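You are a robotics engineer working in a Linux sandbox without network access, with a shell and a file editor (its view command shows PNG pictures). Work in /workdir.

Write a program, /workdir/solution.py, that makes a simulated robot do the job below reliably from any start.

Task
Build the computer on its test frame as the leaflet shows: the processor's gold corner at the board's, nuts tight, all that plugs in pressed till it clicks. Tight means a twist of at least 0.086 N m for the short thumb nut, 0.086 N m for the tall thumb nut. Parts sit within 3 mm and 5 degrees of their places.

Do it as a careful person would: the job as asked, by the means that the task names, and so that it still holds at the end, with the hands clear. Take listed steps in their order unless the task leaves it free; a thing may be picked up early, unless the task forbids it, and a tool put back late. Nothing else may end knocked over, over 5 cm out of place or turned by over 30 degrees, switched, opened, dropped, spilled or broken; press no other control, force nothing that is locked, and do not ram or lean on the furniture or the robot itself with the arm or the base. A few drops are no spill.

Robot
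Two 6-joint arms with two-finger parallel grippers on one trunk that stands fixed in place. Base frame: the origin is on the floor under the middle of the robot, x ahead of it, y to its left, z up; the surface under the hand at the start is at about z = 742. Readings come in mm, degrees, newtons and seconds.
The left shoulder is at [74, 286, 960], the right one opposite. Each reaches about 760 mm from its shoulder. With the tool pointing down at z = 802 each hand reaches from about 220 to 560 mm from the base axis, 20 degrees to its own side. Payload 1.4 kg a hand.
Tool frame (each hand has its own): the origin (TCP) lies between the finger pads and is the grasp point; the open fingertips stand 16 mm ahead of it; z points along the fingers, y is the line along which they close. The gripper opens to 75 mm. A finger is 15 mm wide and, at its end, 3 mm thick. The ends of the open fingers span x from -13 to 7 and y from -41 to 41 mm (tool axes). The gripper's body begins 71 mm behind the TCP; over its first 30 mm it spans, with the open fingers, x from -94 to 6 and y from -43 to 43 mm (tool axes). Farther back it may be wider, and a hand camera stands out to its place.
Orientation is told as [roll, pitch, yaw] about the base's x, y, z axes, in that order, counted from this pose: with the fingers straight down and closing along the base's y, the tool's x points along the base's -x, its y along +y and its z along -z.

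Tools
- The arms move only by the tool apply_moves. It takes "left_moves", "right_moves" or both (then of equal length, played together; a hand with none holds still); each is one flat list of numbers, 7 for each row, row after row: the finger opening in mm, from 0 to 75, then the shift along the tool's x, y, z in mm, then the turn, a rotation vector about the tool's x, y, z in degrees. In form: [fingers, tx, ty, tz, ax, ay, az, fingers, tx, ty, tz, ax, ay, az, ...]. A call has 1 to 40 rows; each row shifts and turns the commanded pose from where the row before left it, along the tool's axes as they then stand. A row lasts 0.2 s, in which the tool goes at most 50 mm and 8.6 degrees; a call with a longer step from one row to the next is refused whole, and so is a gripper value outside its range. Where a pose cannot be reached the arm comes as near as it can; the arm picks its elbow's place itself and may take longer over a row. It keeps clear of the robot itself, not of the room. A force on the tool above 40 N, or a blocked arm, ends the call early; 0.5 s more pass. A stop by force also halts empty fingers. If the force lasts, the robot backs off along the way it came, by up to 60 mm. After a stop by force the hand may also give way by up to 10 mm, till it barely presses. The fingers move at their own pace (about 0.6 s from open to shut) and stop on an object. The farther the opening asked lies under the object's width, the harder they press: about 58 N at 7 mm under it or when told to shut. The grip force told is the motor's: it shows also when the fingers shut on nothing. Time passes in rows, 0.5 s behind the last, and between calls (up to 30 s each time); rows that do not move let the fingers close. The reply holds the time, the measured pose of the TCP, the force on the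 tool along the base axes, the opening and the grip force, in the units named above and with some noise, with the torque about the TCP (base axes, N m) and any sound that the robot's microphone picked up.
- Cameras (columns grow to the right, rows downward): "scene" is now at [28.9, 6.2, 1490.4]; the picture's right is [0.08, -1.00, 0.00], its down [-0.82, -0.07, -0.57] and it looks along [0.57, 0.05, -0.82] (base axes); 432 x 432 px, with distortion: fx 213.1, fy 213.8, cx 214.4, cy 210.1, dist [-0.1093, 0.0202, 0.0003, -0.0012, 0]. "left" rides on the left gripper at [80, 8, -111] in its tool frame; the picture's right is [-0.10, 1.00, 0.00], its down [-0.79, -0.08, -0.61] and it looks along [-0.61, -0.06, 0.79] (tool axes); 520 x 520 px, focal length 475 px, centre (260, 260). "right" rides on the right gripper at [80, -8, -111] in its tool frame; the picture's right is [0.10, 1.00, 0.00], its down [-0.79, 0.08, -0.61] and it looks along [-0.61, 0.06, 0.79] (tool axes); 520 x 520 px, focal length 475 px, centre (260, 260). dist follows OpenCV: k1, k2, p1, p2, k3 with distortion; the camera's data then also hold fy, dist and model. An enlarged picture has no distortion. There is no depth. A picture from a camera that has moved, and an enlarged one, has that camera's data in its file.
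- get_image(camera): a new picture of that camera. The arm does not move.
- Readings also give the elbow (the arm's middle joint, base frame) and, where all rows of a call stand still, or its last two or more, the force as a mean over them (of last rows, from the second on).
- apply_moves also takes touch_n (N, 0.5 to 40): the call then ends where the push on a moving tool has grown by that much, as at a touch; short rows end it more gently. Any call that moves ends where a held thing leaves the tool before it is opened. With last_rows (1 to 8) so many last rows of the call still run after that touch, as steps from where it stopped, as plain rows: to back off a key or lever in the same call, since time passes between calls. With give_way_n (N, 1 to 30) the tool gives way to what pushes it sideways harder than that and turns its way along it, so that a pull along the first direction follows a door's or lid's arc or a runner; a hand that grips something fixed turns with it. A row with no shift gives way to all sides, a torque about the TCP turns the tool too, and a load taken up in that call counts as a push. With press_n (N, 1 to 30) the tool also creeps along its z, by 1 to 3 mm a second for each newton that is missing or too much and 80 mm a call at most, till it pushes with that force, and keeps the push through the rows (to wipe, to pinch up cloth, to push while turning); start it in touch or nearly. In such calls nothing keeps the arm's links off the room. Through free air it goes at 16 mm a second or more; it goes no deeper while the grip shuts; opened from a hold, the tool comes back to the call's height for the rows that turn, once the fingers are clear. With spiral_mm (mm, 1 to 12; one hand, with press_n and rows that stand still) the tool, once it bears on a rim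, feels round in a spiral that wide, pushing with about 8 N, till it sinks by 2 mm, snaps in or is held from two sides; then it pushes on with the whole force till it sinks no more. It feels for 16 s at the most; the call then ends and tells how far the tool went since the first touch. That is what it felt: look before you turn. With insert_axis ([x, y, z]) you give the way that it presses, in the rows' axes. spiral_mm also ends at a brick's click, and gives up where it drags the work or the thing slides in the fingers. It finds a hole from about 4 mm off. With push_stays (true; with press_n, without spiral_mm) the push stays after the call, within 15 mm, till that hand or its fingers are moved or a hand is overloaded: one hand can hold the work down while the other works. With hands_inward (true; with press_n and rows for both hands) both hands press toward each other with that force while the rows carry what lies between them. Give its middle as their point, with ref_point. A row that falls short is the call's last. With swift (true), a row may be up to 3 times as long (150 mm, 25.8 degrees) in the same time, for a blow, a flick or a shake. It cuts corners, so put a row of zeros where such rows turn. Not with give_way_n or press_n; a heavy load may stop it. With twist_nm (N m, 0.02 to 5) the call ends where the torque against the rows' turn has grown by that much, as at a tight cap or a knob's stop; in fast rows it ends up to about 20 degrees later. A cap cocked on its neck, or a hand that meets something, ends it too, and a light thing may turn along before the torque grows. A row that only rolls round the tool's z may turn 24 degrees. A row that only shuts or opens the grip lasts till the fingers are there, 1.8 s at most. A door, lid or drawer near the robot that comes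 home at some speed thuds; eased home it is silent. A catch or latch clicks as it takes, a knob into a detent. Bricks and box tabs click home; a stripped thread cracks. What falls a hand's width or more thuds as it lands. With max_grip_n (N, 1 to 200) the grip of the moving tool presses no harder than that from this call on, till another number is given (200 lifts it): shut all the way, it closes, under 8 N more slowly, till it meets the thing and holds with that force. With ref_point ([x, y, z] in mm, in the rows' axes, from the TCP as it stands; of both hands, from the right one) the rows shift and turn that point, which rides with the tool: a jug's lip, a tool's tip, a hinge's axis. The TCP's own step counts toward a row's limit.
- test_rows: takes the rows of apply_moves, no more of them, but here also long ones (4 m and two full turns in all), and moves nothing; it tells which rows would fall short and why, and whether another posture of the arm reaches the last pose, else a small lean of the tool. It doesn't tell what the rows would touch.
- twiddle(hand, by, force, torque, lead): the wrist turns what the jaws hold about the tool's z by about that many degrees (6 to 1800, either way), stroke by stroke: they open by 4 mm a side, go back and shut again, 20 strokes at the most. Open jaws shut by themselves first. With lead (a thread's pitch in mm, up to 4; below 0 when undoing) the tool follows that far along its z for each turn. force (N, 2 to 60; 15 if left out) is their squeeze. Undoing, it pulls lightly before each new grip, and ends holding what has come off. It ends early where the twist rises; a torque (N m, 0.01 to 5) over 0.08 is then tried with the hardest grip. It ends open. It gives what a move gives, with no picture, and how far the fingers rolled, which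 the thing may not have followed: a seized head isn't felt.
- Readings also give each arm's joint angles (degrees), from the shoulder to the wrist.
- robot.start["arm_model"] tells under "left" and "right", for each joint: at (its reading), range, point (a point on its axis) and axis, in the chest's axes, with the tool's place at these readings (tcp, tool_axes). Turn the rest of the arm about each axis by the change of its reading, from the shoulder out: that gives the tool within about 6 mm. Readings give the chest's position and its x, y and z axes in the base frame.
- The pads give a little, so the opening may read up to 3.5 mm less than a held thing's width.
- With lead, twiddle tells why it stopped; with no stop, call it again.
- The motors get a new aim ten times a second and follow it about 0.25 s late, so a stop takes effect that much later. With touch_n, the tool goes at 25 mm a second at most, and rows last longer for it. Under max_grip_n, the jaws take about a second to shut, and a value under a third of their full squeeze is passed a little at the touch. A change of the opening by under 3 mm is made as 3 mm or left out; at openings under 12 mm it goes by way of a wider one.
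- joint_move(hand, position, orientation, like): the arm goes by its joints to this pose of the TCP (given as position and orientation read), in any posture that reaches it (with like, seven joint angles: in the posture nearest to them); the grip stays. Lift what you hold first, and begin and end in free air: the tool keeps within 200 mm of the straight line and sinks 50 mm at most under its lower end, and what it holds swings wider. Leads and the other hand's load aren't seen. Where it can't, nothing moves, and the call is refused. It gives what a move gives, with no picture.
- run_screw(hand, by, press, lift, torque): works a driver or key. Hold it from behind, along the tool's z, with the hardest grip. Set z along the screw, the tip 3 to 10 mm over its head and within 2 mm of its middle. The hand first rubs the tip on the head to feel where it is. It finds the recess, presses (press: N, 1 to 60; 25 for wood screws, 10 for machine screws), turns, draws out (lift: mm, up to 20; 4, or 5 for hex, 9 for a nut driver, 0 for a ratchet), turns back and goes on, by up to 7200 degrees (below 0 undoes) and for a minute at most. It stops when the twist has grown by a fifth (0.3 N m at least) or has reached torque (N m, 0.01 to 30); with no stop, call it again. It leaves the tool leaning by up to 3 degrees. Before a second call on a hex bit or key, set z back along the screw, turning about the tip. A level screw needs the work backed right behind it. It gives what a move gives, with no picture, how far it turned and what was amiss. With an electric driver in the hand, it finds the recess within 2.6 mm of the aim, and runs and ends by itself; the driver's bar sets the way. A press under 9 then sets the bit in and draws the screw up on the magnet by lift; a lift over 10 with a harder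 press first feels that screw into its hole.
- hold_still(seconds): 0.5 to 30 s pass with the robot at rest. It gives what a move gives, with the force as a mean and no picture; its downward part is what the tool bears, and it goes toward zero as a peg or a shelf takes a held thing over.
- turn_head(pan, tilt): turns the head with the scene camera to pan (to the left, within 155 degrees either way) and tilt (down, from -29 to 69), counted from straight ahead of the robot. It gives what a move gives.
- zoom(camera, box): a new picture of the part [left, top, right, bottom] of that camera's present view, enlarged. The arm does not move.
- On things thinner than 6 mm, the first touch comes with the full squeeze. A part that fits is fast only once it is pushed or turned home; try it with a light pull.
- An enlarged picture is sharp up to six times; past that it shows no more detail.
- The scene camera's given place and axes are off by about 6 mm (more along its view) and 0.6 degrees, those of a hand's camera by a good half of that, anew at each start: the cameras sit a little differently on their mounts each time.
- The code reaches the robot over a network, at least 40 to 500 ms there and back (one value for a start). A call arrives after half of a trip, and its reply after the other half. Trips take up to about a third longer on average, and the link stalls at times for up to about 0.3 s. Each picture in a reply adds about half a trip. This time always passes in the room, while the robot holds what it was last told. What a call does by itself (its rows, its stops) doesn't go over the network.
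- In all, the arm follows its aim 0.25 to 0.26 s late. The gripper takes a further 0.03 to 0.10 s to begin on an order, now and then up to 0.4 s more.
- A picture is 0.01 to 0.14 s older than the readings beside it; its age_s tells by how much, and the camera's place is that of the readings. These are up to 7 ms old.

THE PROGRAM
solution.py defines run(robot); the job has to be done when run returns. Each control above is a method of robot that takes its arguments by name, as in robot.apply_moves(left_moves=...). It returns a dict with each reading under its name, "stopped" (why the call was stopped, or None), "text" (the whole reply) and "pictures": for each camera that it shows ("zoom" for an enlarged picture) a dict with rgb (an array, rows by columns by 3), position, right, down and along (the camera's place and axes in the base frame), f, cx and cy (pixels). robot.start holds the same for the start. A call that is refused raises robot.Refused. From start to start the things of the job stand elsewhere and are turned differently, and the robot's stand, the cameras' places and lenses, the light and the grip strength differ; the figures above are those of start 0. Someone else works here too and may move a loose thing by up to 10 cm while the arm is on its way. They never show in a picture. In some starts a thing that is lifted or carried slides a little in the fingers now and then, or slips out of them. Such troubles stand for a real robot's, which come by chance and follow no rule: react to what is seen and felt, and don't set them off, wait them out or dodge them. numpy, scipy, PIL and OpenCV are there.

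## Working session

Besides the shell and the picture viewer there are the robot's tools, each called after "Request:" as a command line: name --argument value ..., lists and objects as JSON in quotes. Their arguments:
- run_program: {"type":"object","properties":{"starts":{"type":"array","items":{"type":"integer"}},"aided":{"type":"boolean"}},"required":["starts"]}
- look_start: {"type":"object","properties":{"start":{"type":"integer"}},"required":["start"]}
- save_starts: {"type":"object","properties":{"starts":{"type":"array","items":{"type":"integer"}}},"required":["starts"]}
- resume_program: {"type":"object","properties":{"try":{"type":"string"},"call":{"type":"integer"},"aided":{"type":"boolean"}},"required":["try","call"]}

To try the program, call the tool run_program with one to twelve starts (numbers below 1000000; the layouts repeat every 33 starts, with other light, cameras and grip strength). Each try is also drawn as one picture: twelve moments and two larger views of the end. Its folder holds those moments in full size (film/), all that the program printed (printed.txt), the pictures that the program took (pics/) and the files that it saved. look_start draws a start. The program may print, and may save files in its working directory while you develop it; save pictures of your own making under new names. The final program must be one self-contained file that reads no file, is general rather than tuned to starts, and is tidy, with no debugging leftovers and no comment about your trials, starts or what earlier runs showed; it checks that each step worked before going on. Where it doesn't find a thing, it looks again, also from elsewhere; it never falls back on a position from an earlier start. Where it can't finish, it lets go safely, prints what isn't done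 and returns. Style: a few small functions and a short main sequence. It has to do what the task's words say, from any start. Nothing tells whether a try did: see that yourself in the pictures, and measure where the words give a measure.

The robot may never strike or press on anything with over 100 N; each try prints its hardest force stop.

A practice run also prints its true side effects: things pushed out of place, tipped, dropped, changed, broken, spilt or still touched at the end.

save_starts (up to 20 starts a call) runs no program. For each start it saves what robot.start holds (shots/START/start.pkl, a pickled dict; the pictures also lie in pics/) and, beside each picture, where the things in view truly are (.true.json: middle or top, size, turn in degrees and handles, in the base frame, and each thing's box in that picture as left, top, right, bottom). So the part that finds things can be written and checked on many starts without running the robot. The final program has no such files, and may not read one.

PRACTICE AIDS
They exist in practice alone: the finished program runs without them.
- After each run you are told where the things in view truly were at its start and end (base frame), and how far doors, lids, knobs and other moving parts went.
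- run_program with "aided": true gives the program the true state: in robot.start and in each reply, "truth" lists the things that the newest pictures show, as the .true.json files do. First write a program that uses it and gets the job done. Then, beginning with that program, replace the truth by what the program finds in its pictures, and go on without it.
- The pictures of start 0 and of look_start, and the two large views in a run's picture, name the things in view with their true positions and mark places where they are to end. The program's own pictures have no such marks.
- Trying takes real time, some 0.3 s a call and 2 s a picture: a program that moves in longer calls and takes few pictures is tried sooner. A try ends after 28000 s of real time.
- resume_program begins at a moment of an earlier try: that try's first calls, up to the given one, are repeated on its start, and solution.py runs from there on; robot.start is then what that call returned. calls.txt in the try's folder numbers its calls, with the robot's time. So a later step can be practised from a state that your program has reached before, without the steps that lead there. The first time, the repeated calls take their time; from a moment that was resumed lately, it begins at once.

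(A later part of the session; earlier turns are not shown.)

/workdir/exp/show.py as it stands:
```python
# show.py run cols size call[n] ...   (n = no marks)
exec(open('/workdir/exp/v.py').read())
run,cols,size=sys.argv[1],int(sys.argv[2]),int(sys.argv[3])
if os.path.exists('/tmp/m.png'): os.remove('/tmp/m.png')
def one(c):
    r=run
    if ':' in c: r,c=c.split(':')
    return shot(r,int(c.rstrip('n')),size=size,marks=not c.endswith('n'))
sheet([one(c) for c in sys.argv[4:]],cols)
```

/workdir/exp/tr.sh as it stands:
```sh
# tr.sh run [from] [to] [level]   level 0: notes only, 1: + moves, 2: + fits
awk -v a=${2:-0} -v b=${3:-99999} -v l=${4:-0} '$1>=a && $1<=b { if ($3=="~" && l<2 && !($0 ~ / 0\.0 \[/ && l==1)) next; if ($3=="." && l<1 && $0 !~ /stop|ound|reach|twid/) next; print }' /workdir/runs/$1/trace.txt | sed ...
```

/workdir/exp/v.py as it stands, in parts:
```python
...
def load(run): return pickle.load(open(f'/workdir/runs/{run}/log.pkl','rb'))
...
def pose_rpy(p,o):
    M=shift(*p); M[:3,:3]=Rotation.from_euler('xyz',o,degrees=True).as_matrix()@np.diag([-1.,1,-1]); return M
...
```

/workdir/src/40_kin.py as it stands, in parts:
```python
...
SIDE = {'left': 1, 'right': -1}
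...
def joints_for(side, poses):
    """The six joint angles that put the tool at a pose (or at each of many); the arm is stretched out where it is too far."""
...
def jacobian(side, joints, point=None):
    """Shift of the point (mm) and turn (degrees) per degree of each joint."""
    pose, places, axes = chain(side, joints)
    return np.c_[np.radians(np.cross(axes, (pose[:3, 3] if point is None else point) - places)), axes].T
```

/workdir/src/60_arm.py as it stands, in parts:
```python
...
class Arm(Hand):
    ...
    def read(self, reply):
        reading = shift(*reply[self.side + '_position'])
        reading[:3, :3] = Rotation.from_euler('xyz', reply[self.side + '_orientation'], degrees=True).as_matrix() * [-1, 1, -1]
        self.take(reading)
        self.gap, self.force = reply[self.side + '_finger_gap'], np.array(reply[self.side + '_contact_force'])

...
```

```bash
cd /workdir && bash exp/tr.sh 015_start0 | cut -d' ' -f1,3- | cut -c1-150; echo; bash exp/tr.sh 015_start7 | cut -c1-170; echo; bash exp/tr.sh 015_start9 17 30 2;  python exp/show.py 015_start9 3 400 19 22 23
```

```text
16 STATE s
16 handles [-20 24 0] [((10.5), array([-144 , 95.9, 21.7]), 15), ((14.1), array([78.1, -51.1, 28.3]), 5)]
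30 lag [-7.8 8.4 0] [-6.8 8.7 -0] [-3.3 3.9 0] [-3.2 3.9 0]
31 lag [-9.1 8.2 0] [-7 8.3 0] [-4.2 4.7 0] [-3.9 4.8 0]
32 lag [-6.1 5.1 0] [-4.5 5.6 0] [-4.9 5.2 0] [-4.4 5.3 0]
33 lag [-2.5 1.2 0] [-0.8 1.2 -0] [-5.1 5.4 0] [-4.5 5.4 0]
40 STEP 0 main board
40 STATE 0
40 way [('left', (44.7), array([10.8, -11.7, 17.4]), 5)] 1.63 [425.8 69.7 764.7]
55 off [-0.6 1.5 16.5 0.6 -0.1 -0.2]
57 aligned [0.3 0.2 8.7 0 0.2 0]
58 pecked [-0.1 -0.4 -0.2 -0.1 0.1 0.1]
59 off [-1.1 0 0 0.2 0.4 0.2]
64 seated [-1.2 0 0.1 0 0.3 0.1]
64 STEP 1 short thumb nut
64 STATE 1
70 way [('left', (16), array([13.4, 0 , 24.3]), 36)] 4.84 [499.1 146.2 764.8]
84 STATE hover
88 T 0 0.0 [0.3 -0.6 8.9] [0.8 0.3 2.6] [0.7 0.5 2.9] IN
96 T 1 0.0 [1.3 -0.2 10.7] [0.9 4 5.3] [2.2 3.8 5.9] 
104 T 2 0.0 [-0.4 0.6 11.3] [-1.1 -0.2 2.5] [-0.3 0.1 3] IN
113 T 3 0.0 [-0.1 0.4 10.4] [-0.5 1 0] [0.7 1.8 2.8] IN
121 T 0 1.0 [-1.2 -1.1 3.8] [-0.9 -0.5 3.6] [-0.7 -0.1 3] IN
129 T 1 1.0 [-3.6 -5.4 4.5] [-3.8 -5.4 4.2] [-3.8 -5.1 4] IN
137 T 2 1.0 [-0.8 0.4 8.3] [-9.6 5.8 -8.3] [-9.9 6.3 -8.9] IN
146 T 3 1.0 [-2.7 1.6 10.8] [-1.8 6.1 -2.6] [-1.2 6.2 -2.7] IN
154 T 0 0.0 [-6.3 -0.8 -1.1] [-6.8 -0.5 -1.9] [-6.1 -0.5 -1.3] IN
162 T 1 0.0 [-8.1 -1.9 -0.6] [-7.8 -2 -1.4] [-7.9 -1.6 -1.9] IN
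170 T 2 0.0 [-10.7 -2.5 -0.1] [-8.6 0 -1.5] [-8.7 0.3 -1.8] IN
179 T 3 0.0 [-9.6 -1 -0.7] [-10.6 0.1 -2] [-10 -0.1 -2] IN
187 T 0 2.0 [-8.7 -3.1 -1] [-8.4 -2.7 -1.3] [-8 -2.1 -0.9] IN
195 T 1 2.0 [-5.4 -4 -0.6] [-5.8 -3.4 -1] [-5.7 -2.9 -0.6] IN
203 T 2 2.0 [-5.9 -2.6 -0.3] [-6.8 -2.7 -1.5] [-6.9 -2.5 -1.7] IN
212 T 3 2.0 [-6.1 -3.1 -0] [-7.8 -3.1 -1] [-6.8 -3 -0.3] IN
220 T 0 0.0 [-6 -4.4 0.2] [-5.9 -4.2 -0.5] [-5.8 -4.1 -0.7] IN
228 T 1 0.0 [-5.8 -4 -0.4] [-5.8 -4 -1.1] [-5.8 -3.7 -1] IN
236 T 2 0.0 [-5.4 -4 -0.5] [-5.7 -4 -1.4] [-5.5 -3.4 -1.1] IN
245 T 3 0.0 [-5.5 -3.6 -0.3] [-6.7 -1.5 -0.4] [-6.5 -1.5 -0.1] IN
253 T 0 1.5 [-5.3 -3.3 -0.2] [-5 -3.5 -0.8] [-5.2 -3 -0.8] IN
261 T 1 1.5 [-5.4 -3.1 -0.6] [-5.9 -2.8 -1.1] [-6.2 -2.8 -0.7] IN
269 T 2 1.5 [-5.4 -3.6 -0.2] [-6.9 -4.7 -1.1] [-6.8 -4.4 -0.7] IN
278 T 3 1.5 [-6.2 -6.2 0.5] [-8.1 -3.6 0.3] [-8 -4.1 0.7] IN
286 T 0 1.0 [-3.9 1 0.4] [-3.7 2.5 -0.6] [-3.6 3.2 -0.4] IN
294 T 1 1.0 [-3.7 2.1 0.1] [-4.8 1.8 -0.8] [-4.8 2.1 -0.4] IN
302 T 2 1.0 [-6.7 -0.4 0.4] [-6.9 -0.6 -0.3] [-7.4 -0.4 -0.1] IN
311 T 3 1.0 [-8.1 -3.1 1.5] [-10 -1.8 0.3] [-9.4 -2.2 0.5] IN
319 T 0 2.0 [-9.3 -4.2 1] [-5.4 4.1 0.2] [-5.3 4.9 -0.2] IN
327 T 1 2.0 [-6.5 5.5 0.1] [-5.6 4.6 -1] [-5.8 5.1 -0.2] IN
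335 T 2 2.0 [-8.1 3 1.1] [-11.6 -0.9 -0.2] [-11.2 -0.8 0.1] IN
344 T 3 2.0 [-7.5 -2.3 1.4] [-5.8 0.5 0.6] [-6 0.9 0.7] IN
351 off [-20.7 -11.4 -15 -3.5 5.4 1.8]
354 aligned [-19.1 -10.2 -15.2 -3.6 5.1 2.3]
355 pecked [-19.3 -10 -16.1 -3.7 4.3 2.4]
356 off [-19.3 -10.3 -15.9 -3.8 4.6 2.5]
361 seated [-21.7 -9.8 -15.7 -4.1 4.9 3.1]
361 tighten inf left

14 t9 STATE s
14 t9 handles [-182 12 0] [((8.5), array([-103.1, -72.3, 22.2]), 5), ((14.1), array([78.1, -53.2, 27.9]), 15)]
29 t69 lag [-11.5 1.5 0] [-11.5 -1.5 -0] [-5.1 0.4 0] [-5.1 0.1 0]
30 t70 lag [-15.7 1.9 0] [-14.4 -1.3 0] [-6.7 0.6 0] [-6.6 0 0]
31 t72 lag [-17.2 2.3 0] [-13.5 -1.6 0] [-8.4 0.8 0] [-7.9 -0.2 0]
32 t73 lag [-13.5 1.5 0] [-7.3 -2 0] [-9.8 1 0] [-8.7 -0.4 0]
33 t75 lag [-6.3 1.1 0] [2.4 -2 0] [-10.4 1.1 0] [-8.4 -0.6 0]
34 t76 lag [-1.9 0.7 0] [7.7 -2.2 0] [-10.6 1.2 0] [-7.7 -0.8 0]
35 t78 lag [-1.6 0.6 0] [8.1 -2.5 0] [-10.8 1.2 0] [-6.8 -1 0]
36 t79 lag [-0.2 0.2 0] [9.7 -2.4 0] [-10.8 1.3 0] [-5.9 -1.3 0]
37 t81 lag [-0.1 0.3 0] [9 -2 0] [-10.8 1.3 0] [-5 -1.5 0]
38 t82 lag [1.5 -0.3 0] [9.8 -1.7 0] [-10.6 1.3 0] [-4 -1.6 0]
39 t84 lag [3.5 0.3 0] [12.2 -1.1 0] [-10.3 1.3 0] [-2.8 -1.8 0]
40 t85 lag [5.3 0.8 0] [12.8 -0.6 0] [-9.8 1.4 0] [-1.5 -1.8 0]
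41 t86  l n3 p[303.4 123.3 765.6] F[4.8 0.1 -0.1] g8.5 r n3 p[315.1 -57.4 769.2] F[-4.7 -4.7 0.1] g14.0 left hand out of reach, approached as far as the arm can: row 2 (r

18 t52  r n23 p[324.5 -78.5 807.1] F[5.1 4.4 -1] g74.9
19 t52 ~ 19 frame 0.39 [-2.6 4.3 -3.2 -1.8 0.3 1.2] 0.2s
19 t52 ~ 19 right tray 0.4 [1.3 0.2 -1.3 0.2 0 0.2] 0.1s
19 t52 ~ 19 right 0.57 [0 -0.1 -0.1 0 0 0] 0.1s
20 t52 ~ 20 cooler fan 0.44 [2.1 -4 3.7 -0.1 -0.5 -0.2] 0.1s
21 t60  r n23 p[330 -114.5 797.6] F[1.2 2.3 -0.5] g71.0
22 t60 ~ 22 frame 0.35 [3.3 -2.3 -0.4 0.2 0.4 -0.3] 0.1s
22 t60 ~ 22 right 0.65 [0 0 -0.1 0 0 -0] 0.0s
23 t60 ~ 23 cooler fan 0.0 [0 0 0 0 0 0] 0.1s
```

```bash
cd /workdir && bash exp/tr.sh 015_start0 85 139 1 | cut -d' ' -f1,3- | grep -v "^[0-9]* ~" | cut -c1-260; python exp/show.py 015_start0 4 390 88 96 104 113 121 129 137 015_start9:23
```

```text
86  l n1 p[494.8 159 797.8] F[-4.8 -0.4 1.1] g13.8
87  l n1 p[495.5 158.6 791.4] F[-5.9 1 3] g13.8
88 T 0 0.0 [0.3 -0.6 8.9] [0.8 0.3 2.6] [0.7 0.5 2.9] IN
89  l n1 p[495.9 160.4 792.9] F[-5 -3 -2.2] g13.8
90  l n1 p[495.2 157.6 805] F[-1 0.2 -2.9] g13.8
92  l n1 p[495.7 157.9 804.1] F[0.2 1 0.9] g13.8
93  l n1 p[495.5 158.6 801.7] F[-0.7 0.7 0.8] g13.8
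94  l n1 p[495.1 158.1 799.6] F[-6.7 -0.7 1.7] g13.8
95  l n15 p[499.1 158.8 794.1] F[2.6 0.8 3.4] g13.8
96 T 1 0.0 [1.3 -0.2 10.7] [0.9 4 5.3] [2.2 3.8 5.9] 
97  l n1 p[495.5 157.7 797.7] F[-0.5 0.1 -2.7] g13.8
98  l n1 p[498.9 158.3 804.8] F[2.6 0 -1] g13.8
100  l n1 p[498 159.1 802.7] F[-0.5 0.4 1.8] g13.8
101  l n1 p[495.7 158.5 800.5] F[-1.3 0 0.8] g13.8
102  l n1 p[495.6 159.9 800.1] F[-0.1 -0.4 2.5] g13.8
103  l n21 p[495.1 160.6 791.4] F[1.8 0.4 4.7] g13.8
104 T 2 0.0 [-0.4 0.6 11.3] [-1.1 -0.2 2.5] [-0.3 0.1 3] IN
105  l n1 p[495.5 159.3 793.3] F[4 -1.8 -5.1] g13.8
106  l n1 p[494.3 159.9 804.3] F[-0.6 -0.4 -2.5] g13.8
108  l n1 p[493.9 159.7 802.6] F[-1.5 -0.5 0.3] g13.8
109  l n1 p[495.1 159.5 802.1] F[5.5 -0.4 -1.7] g13.8
110  l n1 p[495.5 159.4 799.5] F[-0.2 -0.4 0.5] g13.8
111  l n1 p[496.2 159.3 795.1] F[-1.2 -0.7 1.6] g13.8
112  l n1 p[493.9 162.4 787.1] F[1.7 -6 6.1] g14.1 the left tool went since the first touch: [-0.5, 0.6, -2.3]
113 T 3 0.0 [-0.1 0.4 10.4] [-0.5 1 0] [0.7 1.8 2.8] IN
114  l n1 p[493.7 161.5 790.5] F[6.5 -6.1 0.5] g14.1
115  l n2 p[493.8 160.8 792.7] F[6.4 -3 -2.3] g13.8
117  l n1 p[494.2 160 792] F[-4.2 -5.6 1.3] g13.8
118  l n1 p[494.5 159.9 792.6] F[2.2 -4.3 -2.6] g13.8
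119  l n1 p[494.1 160.2 792.8] F[2.6 -5.4 -3.1] g13.8
120  l n1 p[494.7 160 792.6] F[2.3 -4.8 0.7] g13.8
121 T 0 1.0 [-1.2 -1.1 3.8] [-0.9 -0.5 3.6] [-0.7 -0.1 3] IN
122  l n1 p[494.3 159.5 793.1] F[11.9 -4.6 -8.1] g13.8
123  l n1 p[492.5 160.8 793.9] F[6.2 -7.2 -6.7] g13.8
125  l n1 p[491.4 162 793.5] F[5.6 -5.8 -6.4] g13.8
126  l n1 p[490.4 162.6 794.1] F[6.6 -5.2 -7.4] g13.8
127  l n1 p[490 162.8 793.9] F[1.4 -5.4 -6.9] g13.8
128  l n15 p[490.1 163.1 793.5] F[5.3 -5.1 -1.9] g13.8
129 T 1 1.0 [-3.6 -5.4 4.5] [-3.8 -5.4 4.2] [-3.8 -5.1 4] IN
130  l n1 p[484.8 173.5 805.8] F[0.8 0.2 -2.5] g13.8
131  l n2 p[492.4 163.3 804.5] F[-1.9 2 2.5] g13.8
133  l n1 p[492.3 160.8 798.3] F[-2.6 0.9 0.5] g13.8
134  l n1 p[494.3 160.5 798.2] F[-1.2 0.6 -0.8] g13.8
135  l n1 p[495.4 160.3 797.9] F[-3.5 -0.1 -0.7] g13.8
136  l n21 p[500 168 781.9] F[6.4 0.8 -1.5] g13.8
137 T 2 1.0 [-0.8 0.4 8.3] [-9.6 5.8 -8.3] [-9.9 6.3 -8.9] IN
138  l n1 p[501.3 168.8 784.6] F[3.5 0.6 -5.1] g13.8
139  l n2 p[495.1 161.4 801.2] F[-0.7 0.3 -0.3] g13.8
```

View /tmp/m.png

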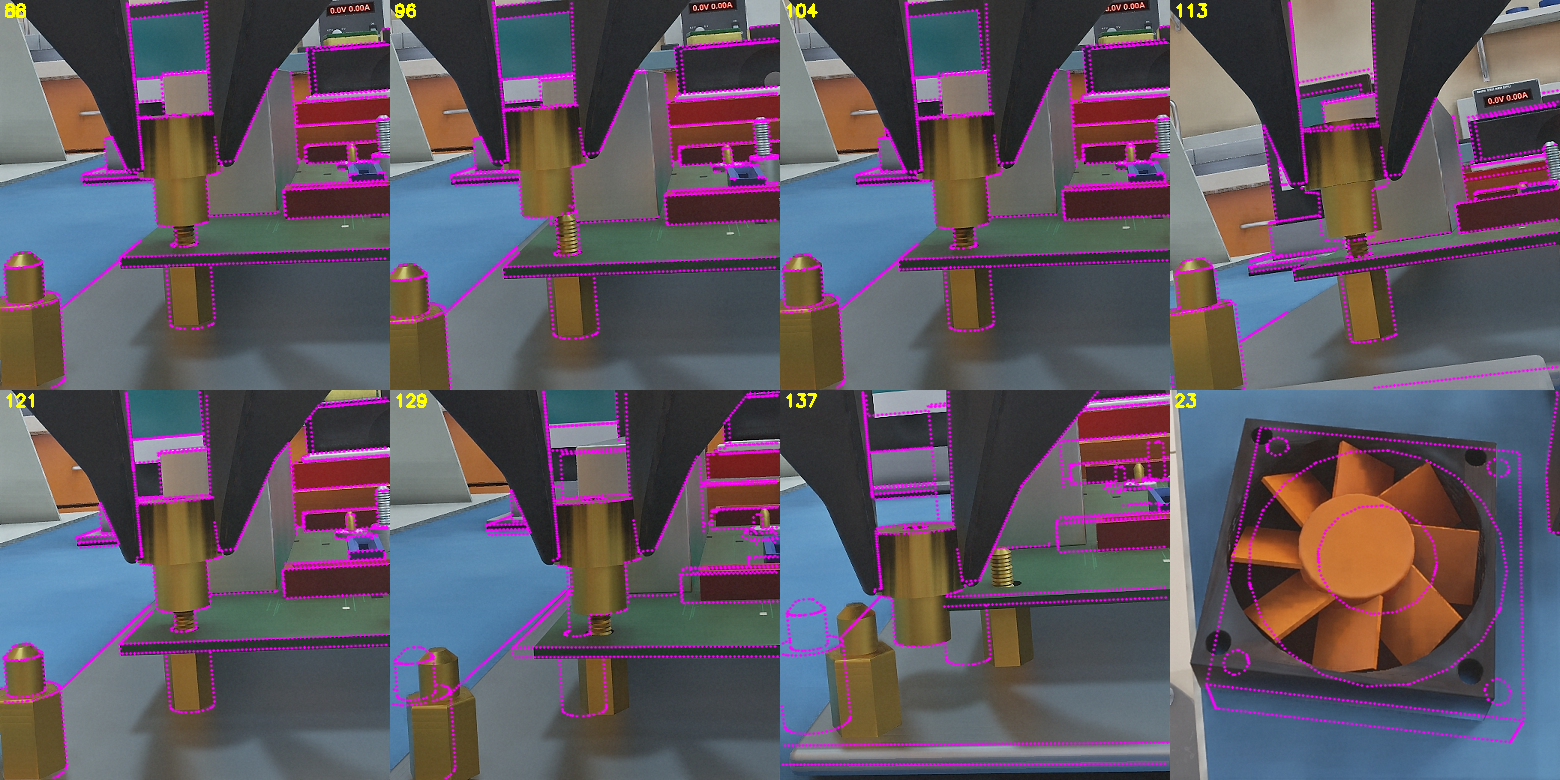

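```bash
cd /workdir && cat > /tmp/a.py <<'E'
exec(open('exp/v.py').read())
from scipy.optimize import minimize
L=[e for e in load('013_start0') if 'cmds' in e][1:151]
for side in SIDE:
    A=np.array([joints_for(side,e['cmds'][side]) for e in L]); Q=np.array([joints_for(side,pose_rpy(e['r'][side+'_position'],e['r'][side+'_orientation'])) for e in L])
    J=jacobian(side,Q[0])
    def res(w,g,eps=.04):
        b=A[0]-Q[0]; out=[]
        for k in range(1,len(A)):
            p=np.clip(Q[k-1],A[k]-b-w,A[k]-b+w); out.append(J@(Q[k]-p))
            s=np.clip((Q[k]-Q[k-1])/eps,-1,1); m=A[k]-Q[k]
            b=b+g*np.where(abs(s)>=1,m-w*s-b,np.clip(b,m-w,m+w)-b)
        return np.array(out)[5:]
    f=lambda x:np.sqrt((res(abs(x[:6]),x[6])[:,:3]**2).mean())+.5*np.sqrt((res(abs(x[:6]),x[6])[:,3:]**2).mean())
    r=minimize(f,[.3]*6+[.8],method='Powell',options=dict(maxiter=6)); print(side,r.x,res(abs(r.x[:6]),r.x[6]).std(0),'no friction',res(np.zeros(6),.6).std(0))
    d=np.diff(Q,axis=0); m=(A-Q)[1:]; print(' reversal jumps',[np.round(np.median([ (m[k+1,j]-m[k-1,j])*np.sign(d[k+1,j])/2 for k in range(1,len(d)-1) if d[k-1,j]*d[k+1,j]<0 and min(abs(d[k-1,j]),abs(d[k+1,j]))>.06] or [0]),2) for j in range(6)])
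E
python /tmp/a.py; python exp/show.py 015_start9 3 520 19 20 22
```

```text
left [ 0.12  0.39  0.14 -0.07 -0.3   0.12  0.4 ] [0.55 0.51 0.69 0.13 0.17 0.14] no friction [0.66 0.71 1.05 0.16 0.23 0.18]
 reversal jumps [np.float64(0.01), np.float64(-0.01), np.float64(-0.04), np.float64(-0.09), np.float64(0.06), np.float64(0.08)]
right [-0.15 -0.36  0.14 -0.08  0.23  0.19  0.1 ] [0.51 0.63 0.69 0.12 0.17 0.13] no friction [0.61 0.68 1.19 0.14 0.22 0.16]
 reversal jumps [np.float64(-0.05), np.float64(-0.0), np.float64(-0.07), np.float64(-0.08), np.float64(0.02), np.float64(0.03)]
```

View /tmp/m.png

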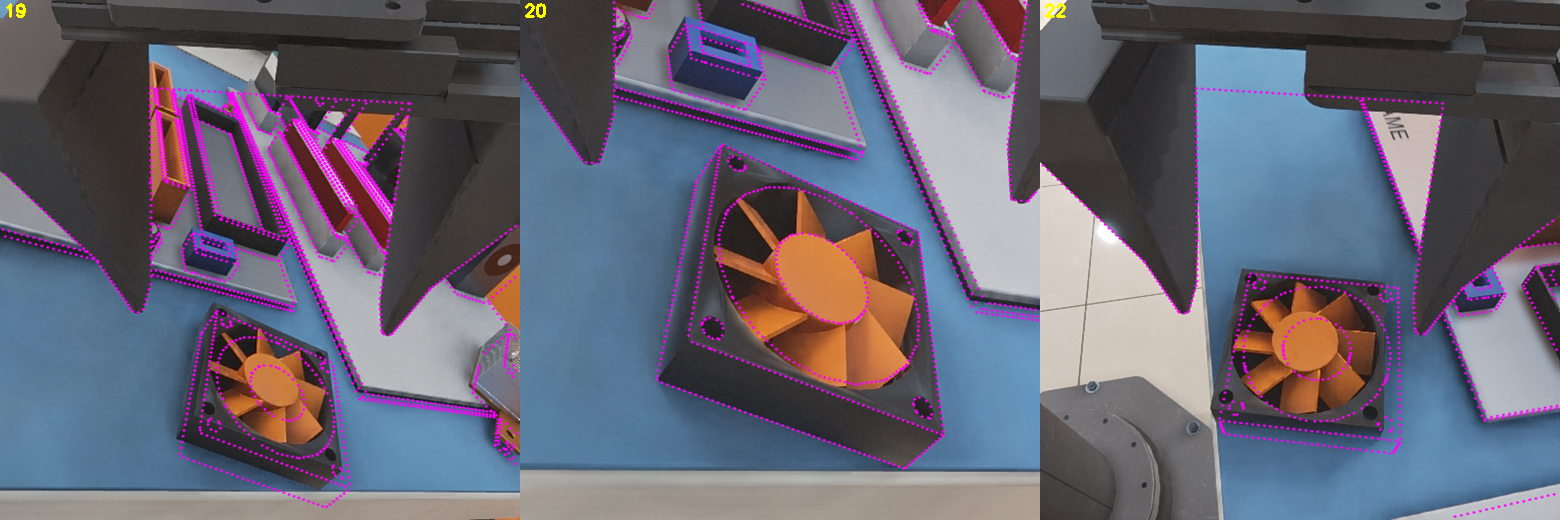

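```bash
cd /workdir && cat >> /tmp/a.py <<'E'
    for g in (0.02,.1,.2,.4,.7,1): print('  gain',g,res(np.array([.13,.38,.14,.08,.27,.15]),g)[20:].std(0))
    m=A-Q; print('  drift',[(J@m[i:i+25].mean(0))[:3].round(1).tolist() for i in range(0,150,25)])
E
python /tmp/a.py | grep -v reversal
```

```text
left [ 0.12  0.39  0.14 -0.07 -0.3   0.12  0.4 ] [0.55 0.51 0.69 0.13 0.17 0.14] no friction [0.66 0.71 1.05 0.16 0.23 0.18]
  gain 0.02 [0.61 0.62 0.85 0.12 0.19 0.15]
  gain 0.1 [0.58 0.55 0.65 0.12 0.17 0.15]
  gain 0.2 [0.56 0.51 0.66 0.12 0.17 0.14]
  gain 0.4 [0.52 0.49 0.66 0.13 0.17 0.15]
  gain 0.7 [0.51 0.53 0.71 0.14 0.19 0.16]
  gain 1 [0.57 0.6  0.79 0.16 0.22 0.17]
  drift [[0.1, 0.6, -0.1], [0.5, -0.1, 1.5], [-0.3, 0.1, 0.6], [-0.5, 0.2, 1.2], [0.7, 1.8, 0.3], [0.3, -0.2, 0.8]]
right [-0.15 -0.36  0.14 -0.08  0.23  0.19  0.1 ] [0.51 0.63 0.69 0.12 0.17 0.13] no friction [0.61 0.68 1.19 0.14 0.22 0.16]
  gain 0.02 [0.52 0.7  0.77 0.12 0.17 0.13]
  gain 0.1 [0.52 0.67 0.71 0.12 0.17 0.13]
  gain 0.2 [0.55 0.68 0.7  0.13 0.17 0.13]
  gain 0.4 [0.56 0.69 0.74 0.13 0.18 0.13]
  gain 0.7 [0.58 0.72 0.82 0.13 0.2  0.15]
  gain 1 [0.59 0.8  0.89 0.14 0.21 0.16]
  drift [[0.2, -0.0, -0.0], [-0.2, 0.6, 0.4], [0.3, 0.5, 0.6], [-0.1, 1.3, 0.7], [0.3, 0.4, -0.2], [0.9, -0.6, 1.5]]
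```

```bash
cd /workdir && ls && wc -l src/*.py
```

```text
exp
mont.py
pics
runs
shots
solution.py
src
start0
  121 src/10_geom.py
   66 src/20_models.py
   78 src/25_parts.py
  203 src/30_vision.py
   49 src/40_kin.py
  165 src/50_world.py
  125 src/55_search.py
   48 src/57_room.py
   99 src/60_arm.py
  119 src/65_bench.py
   52 src/70_find.py
  204 src/75_plan.py
  265 src/80_skills.py
   30 src/90_main.py
 1624 total
```

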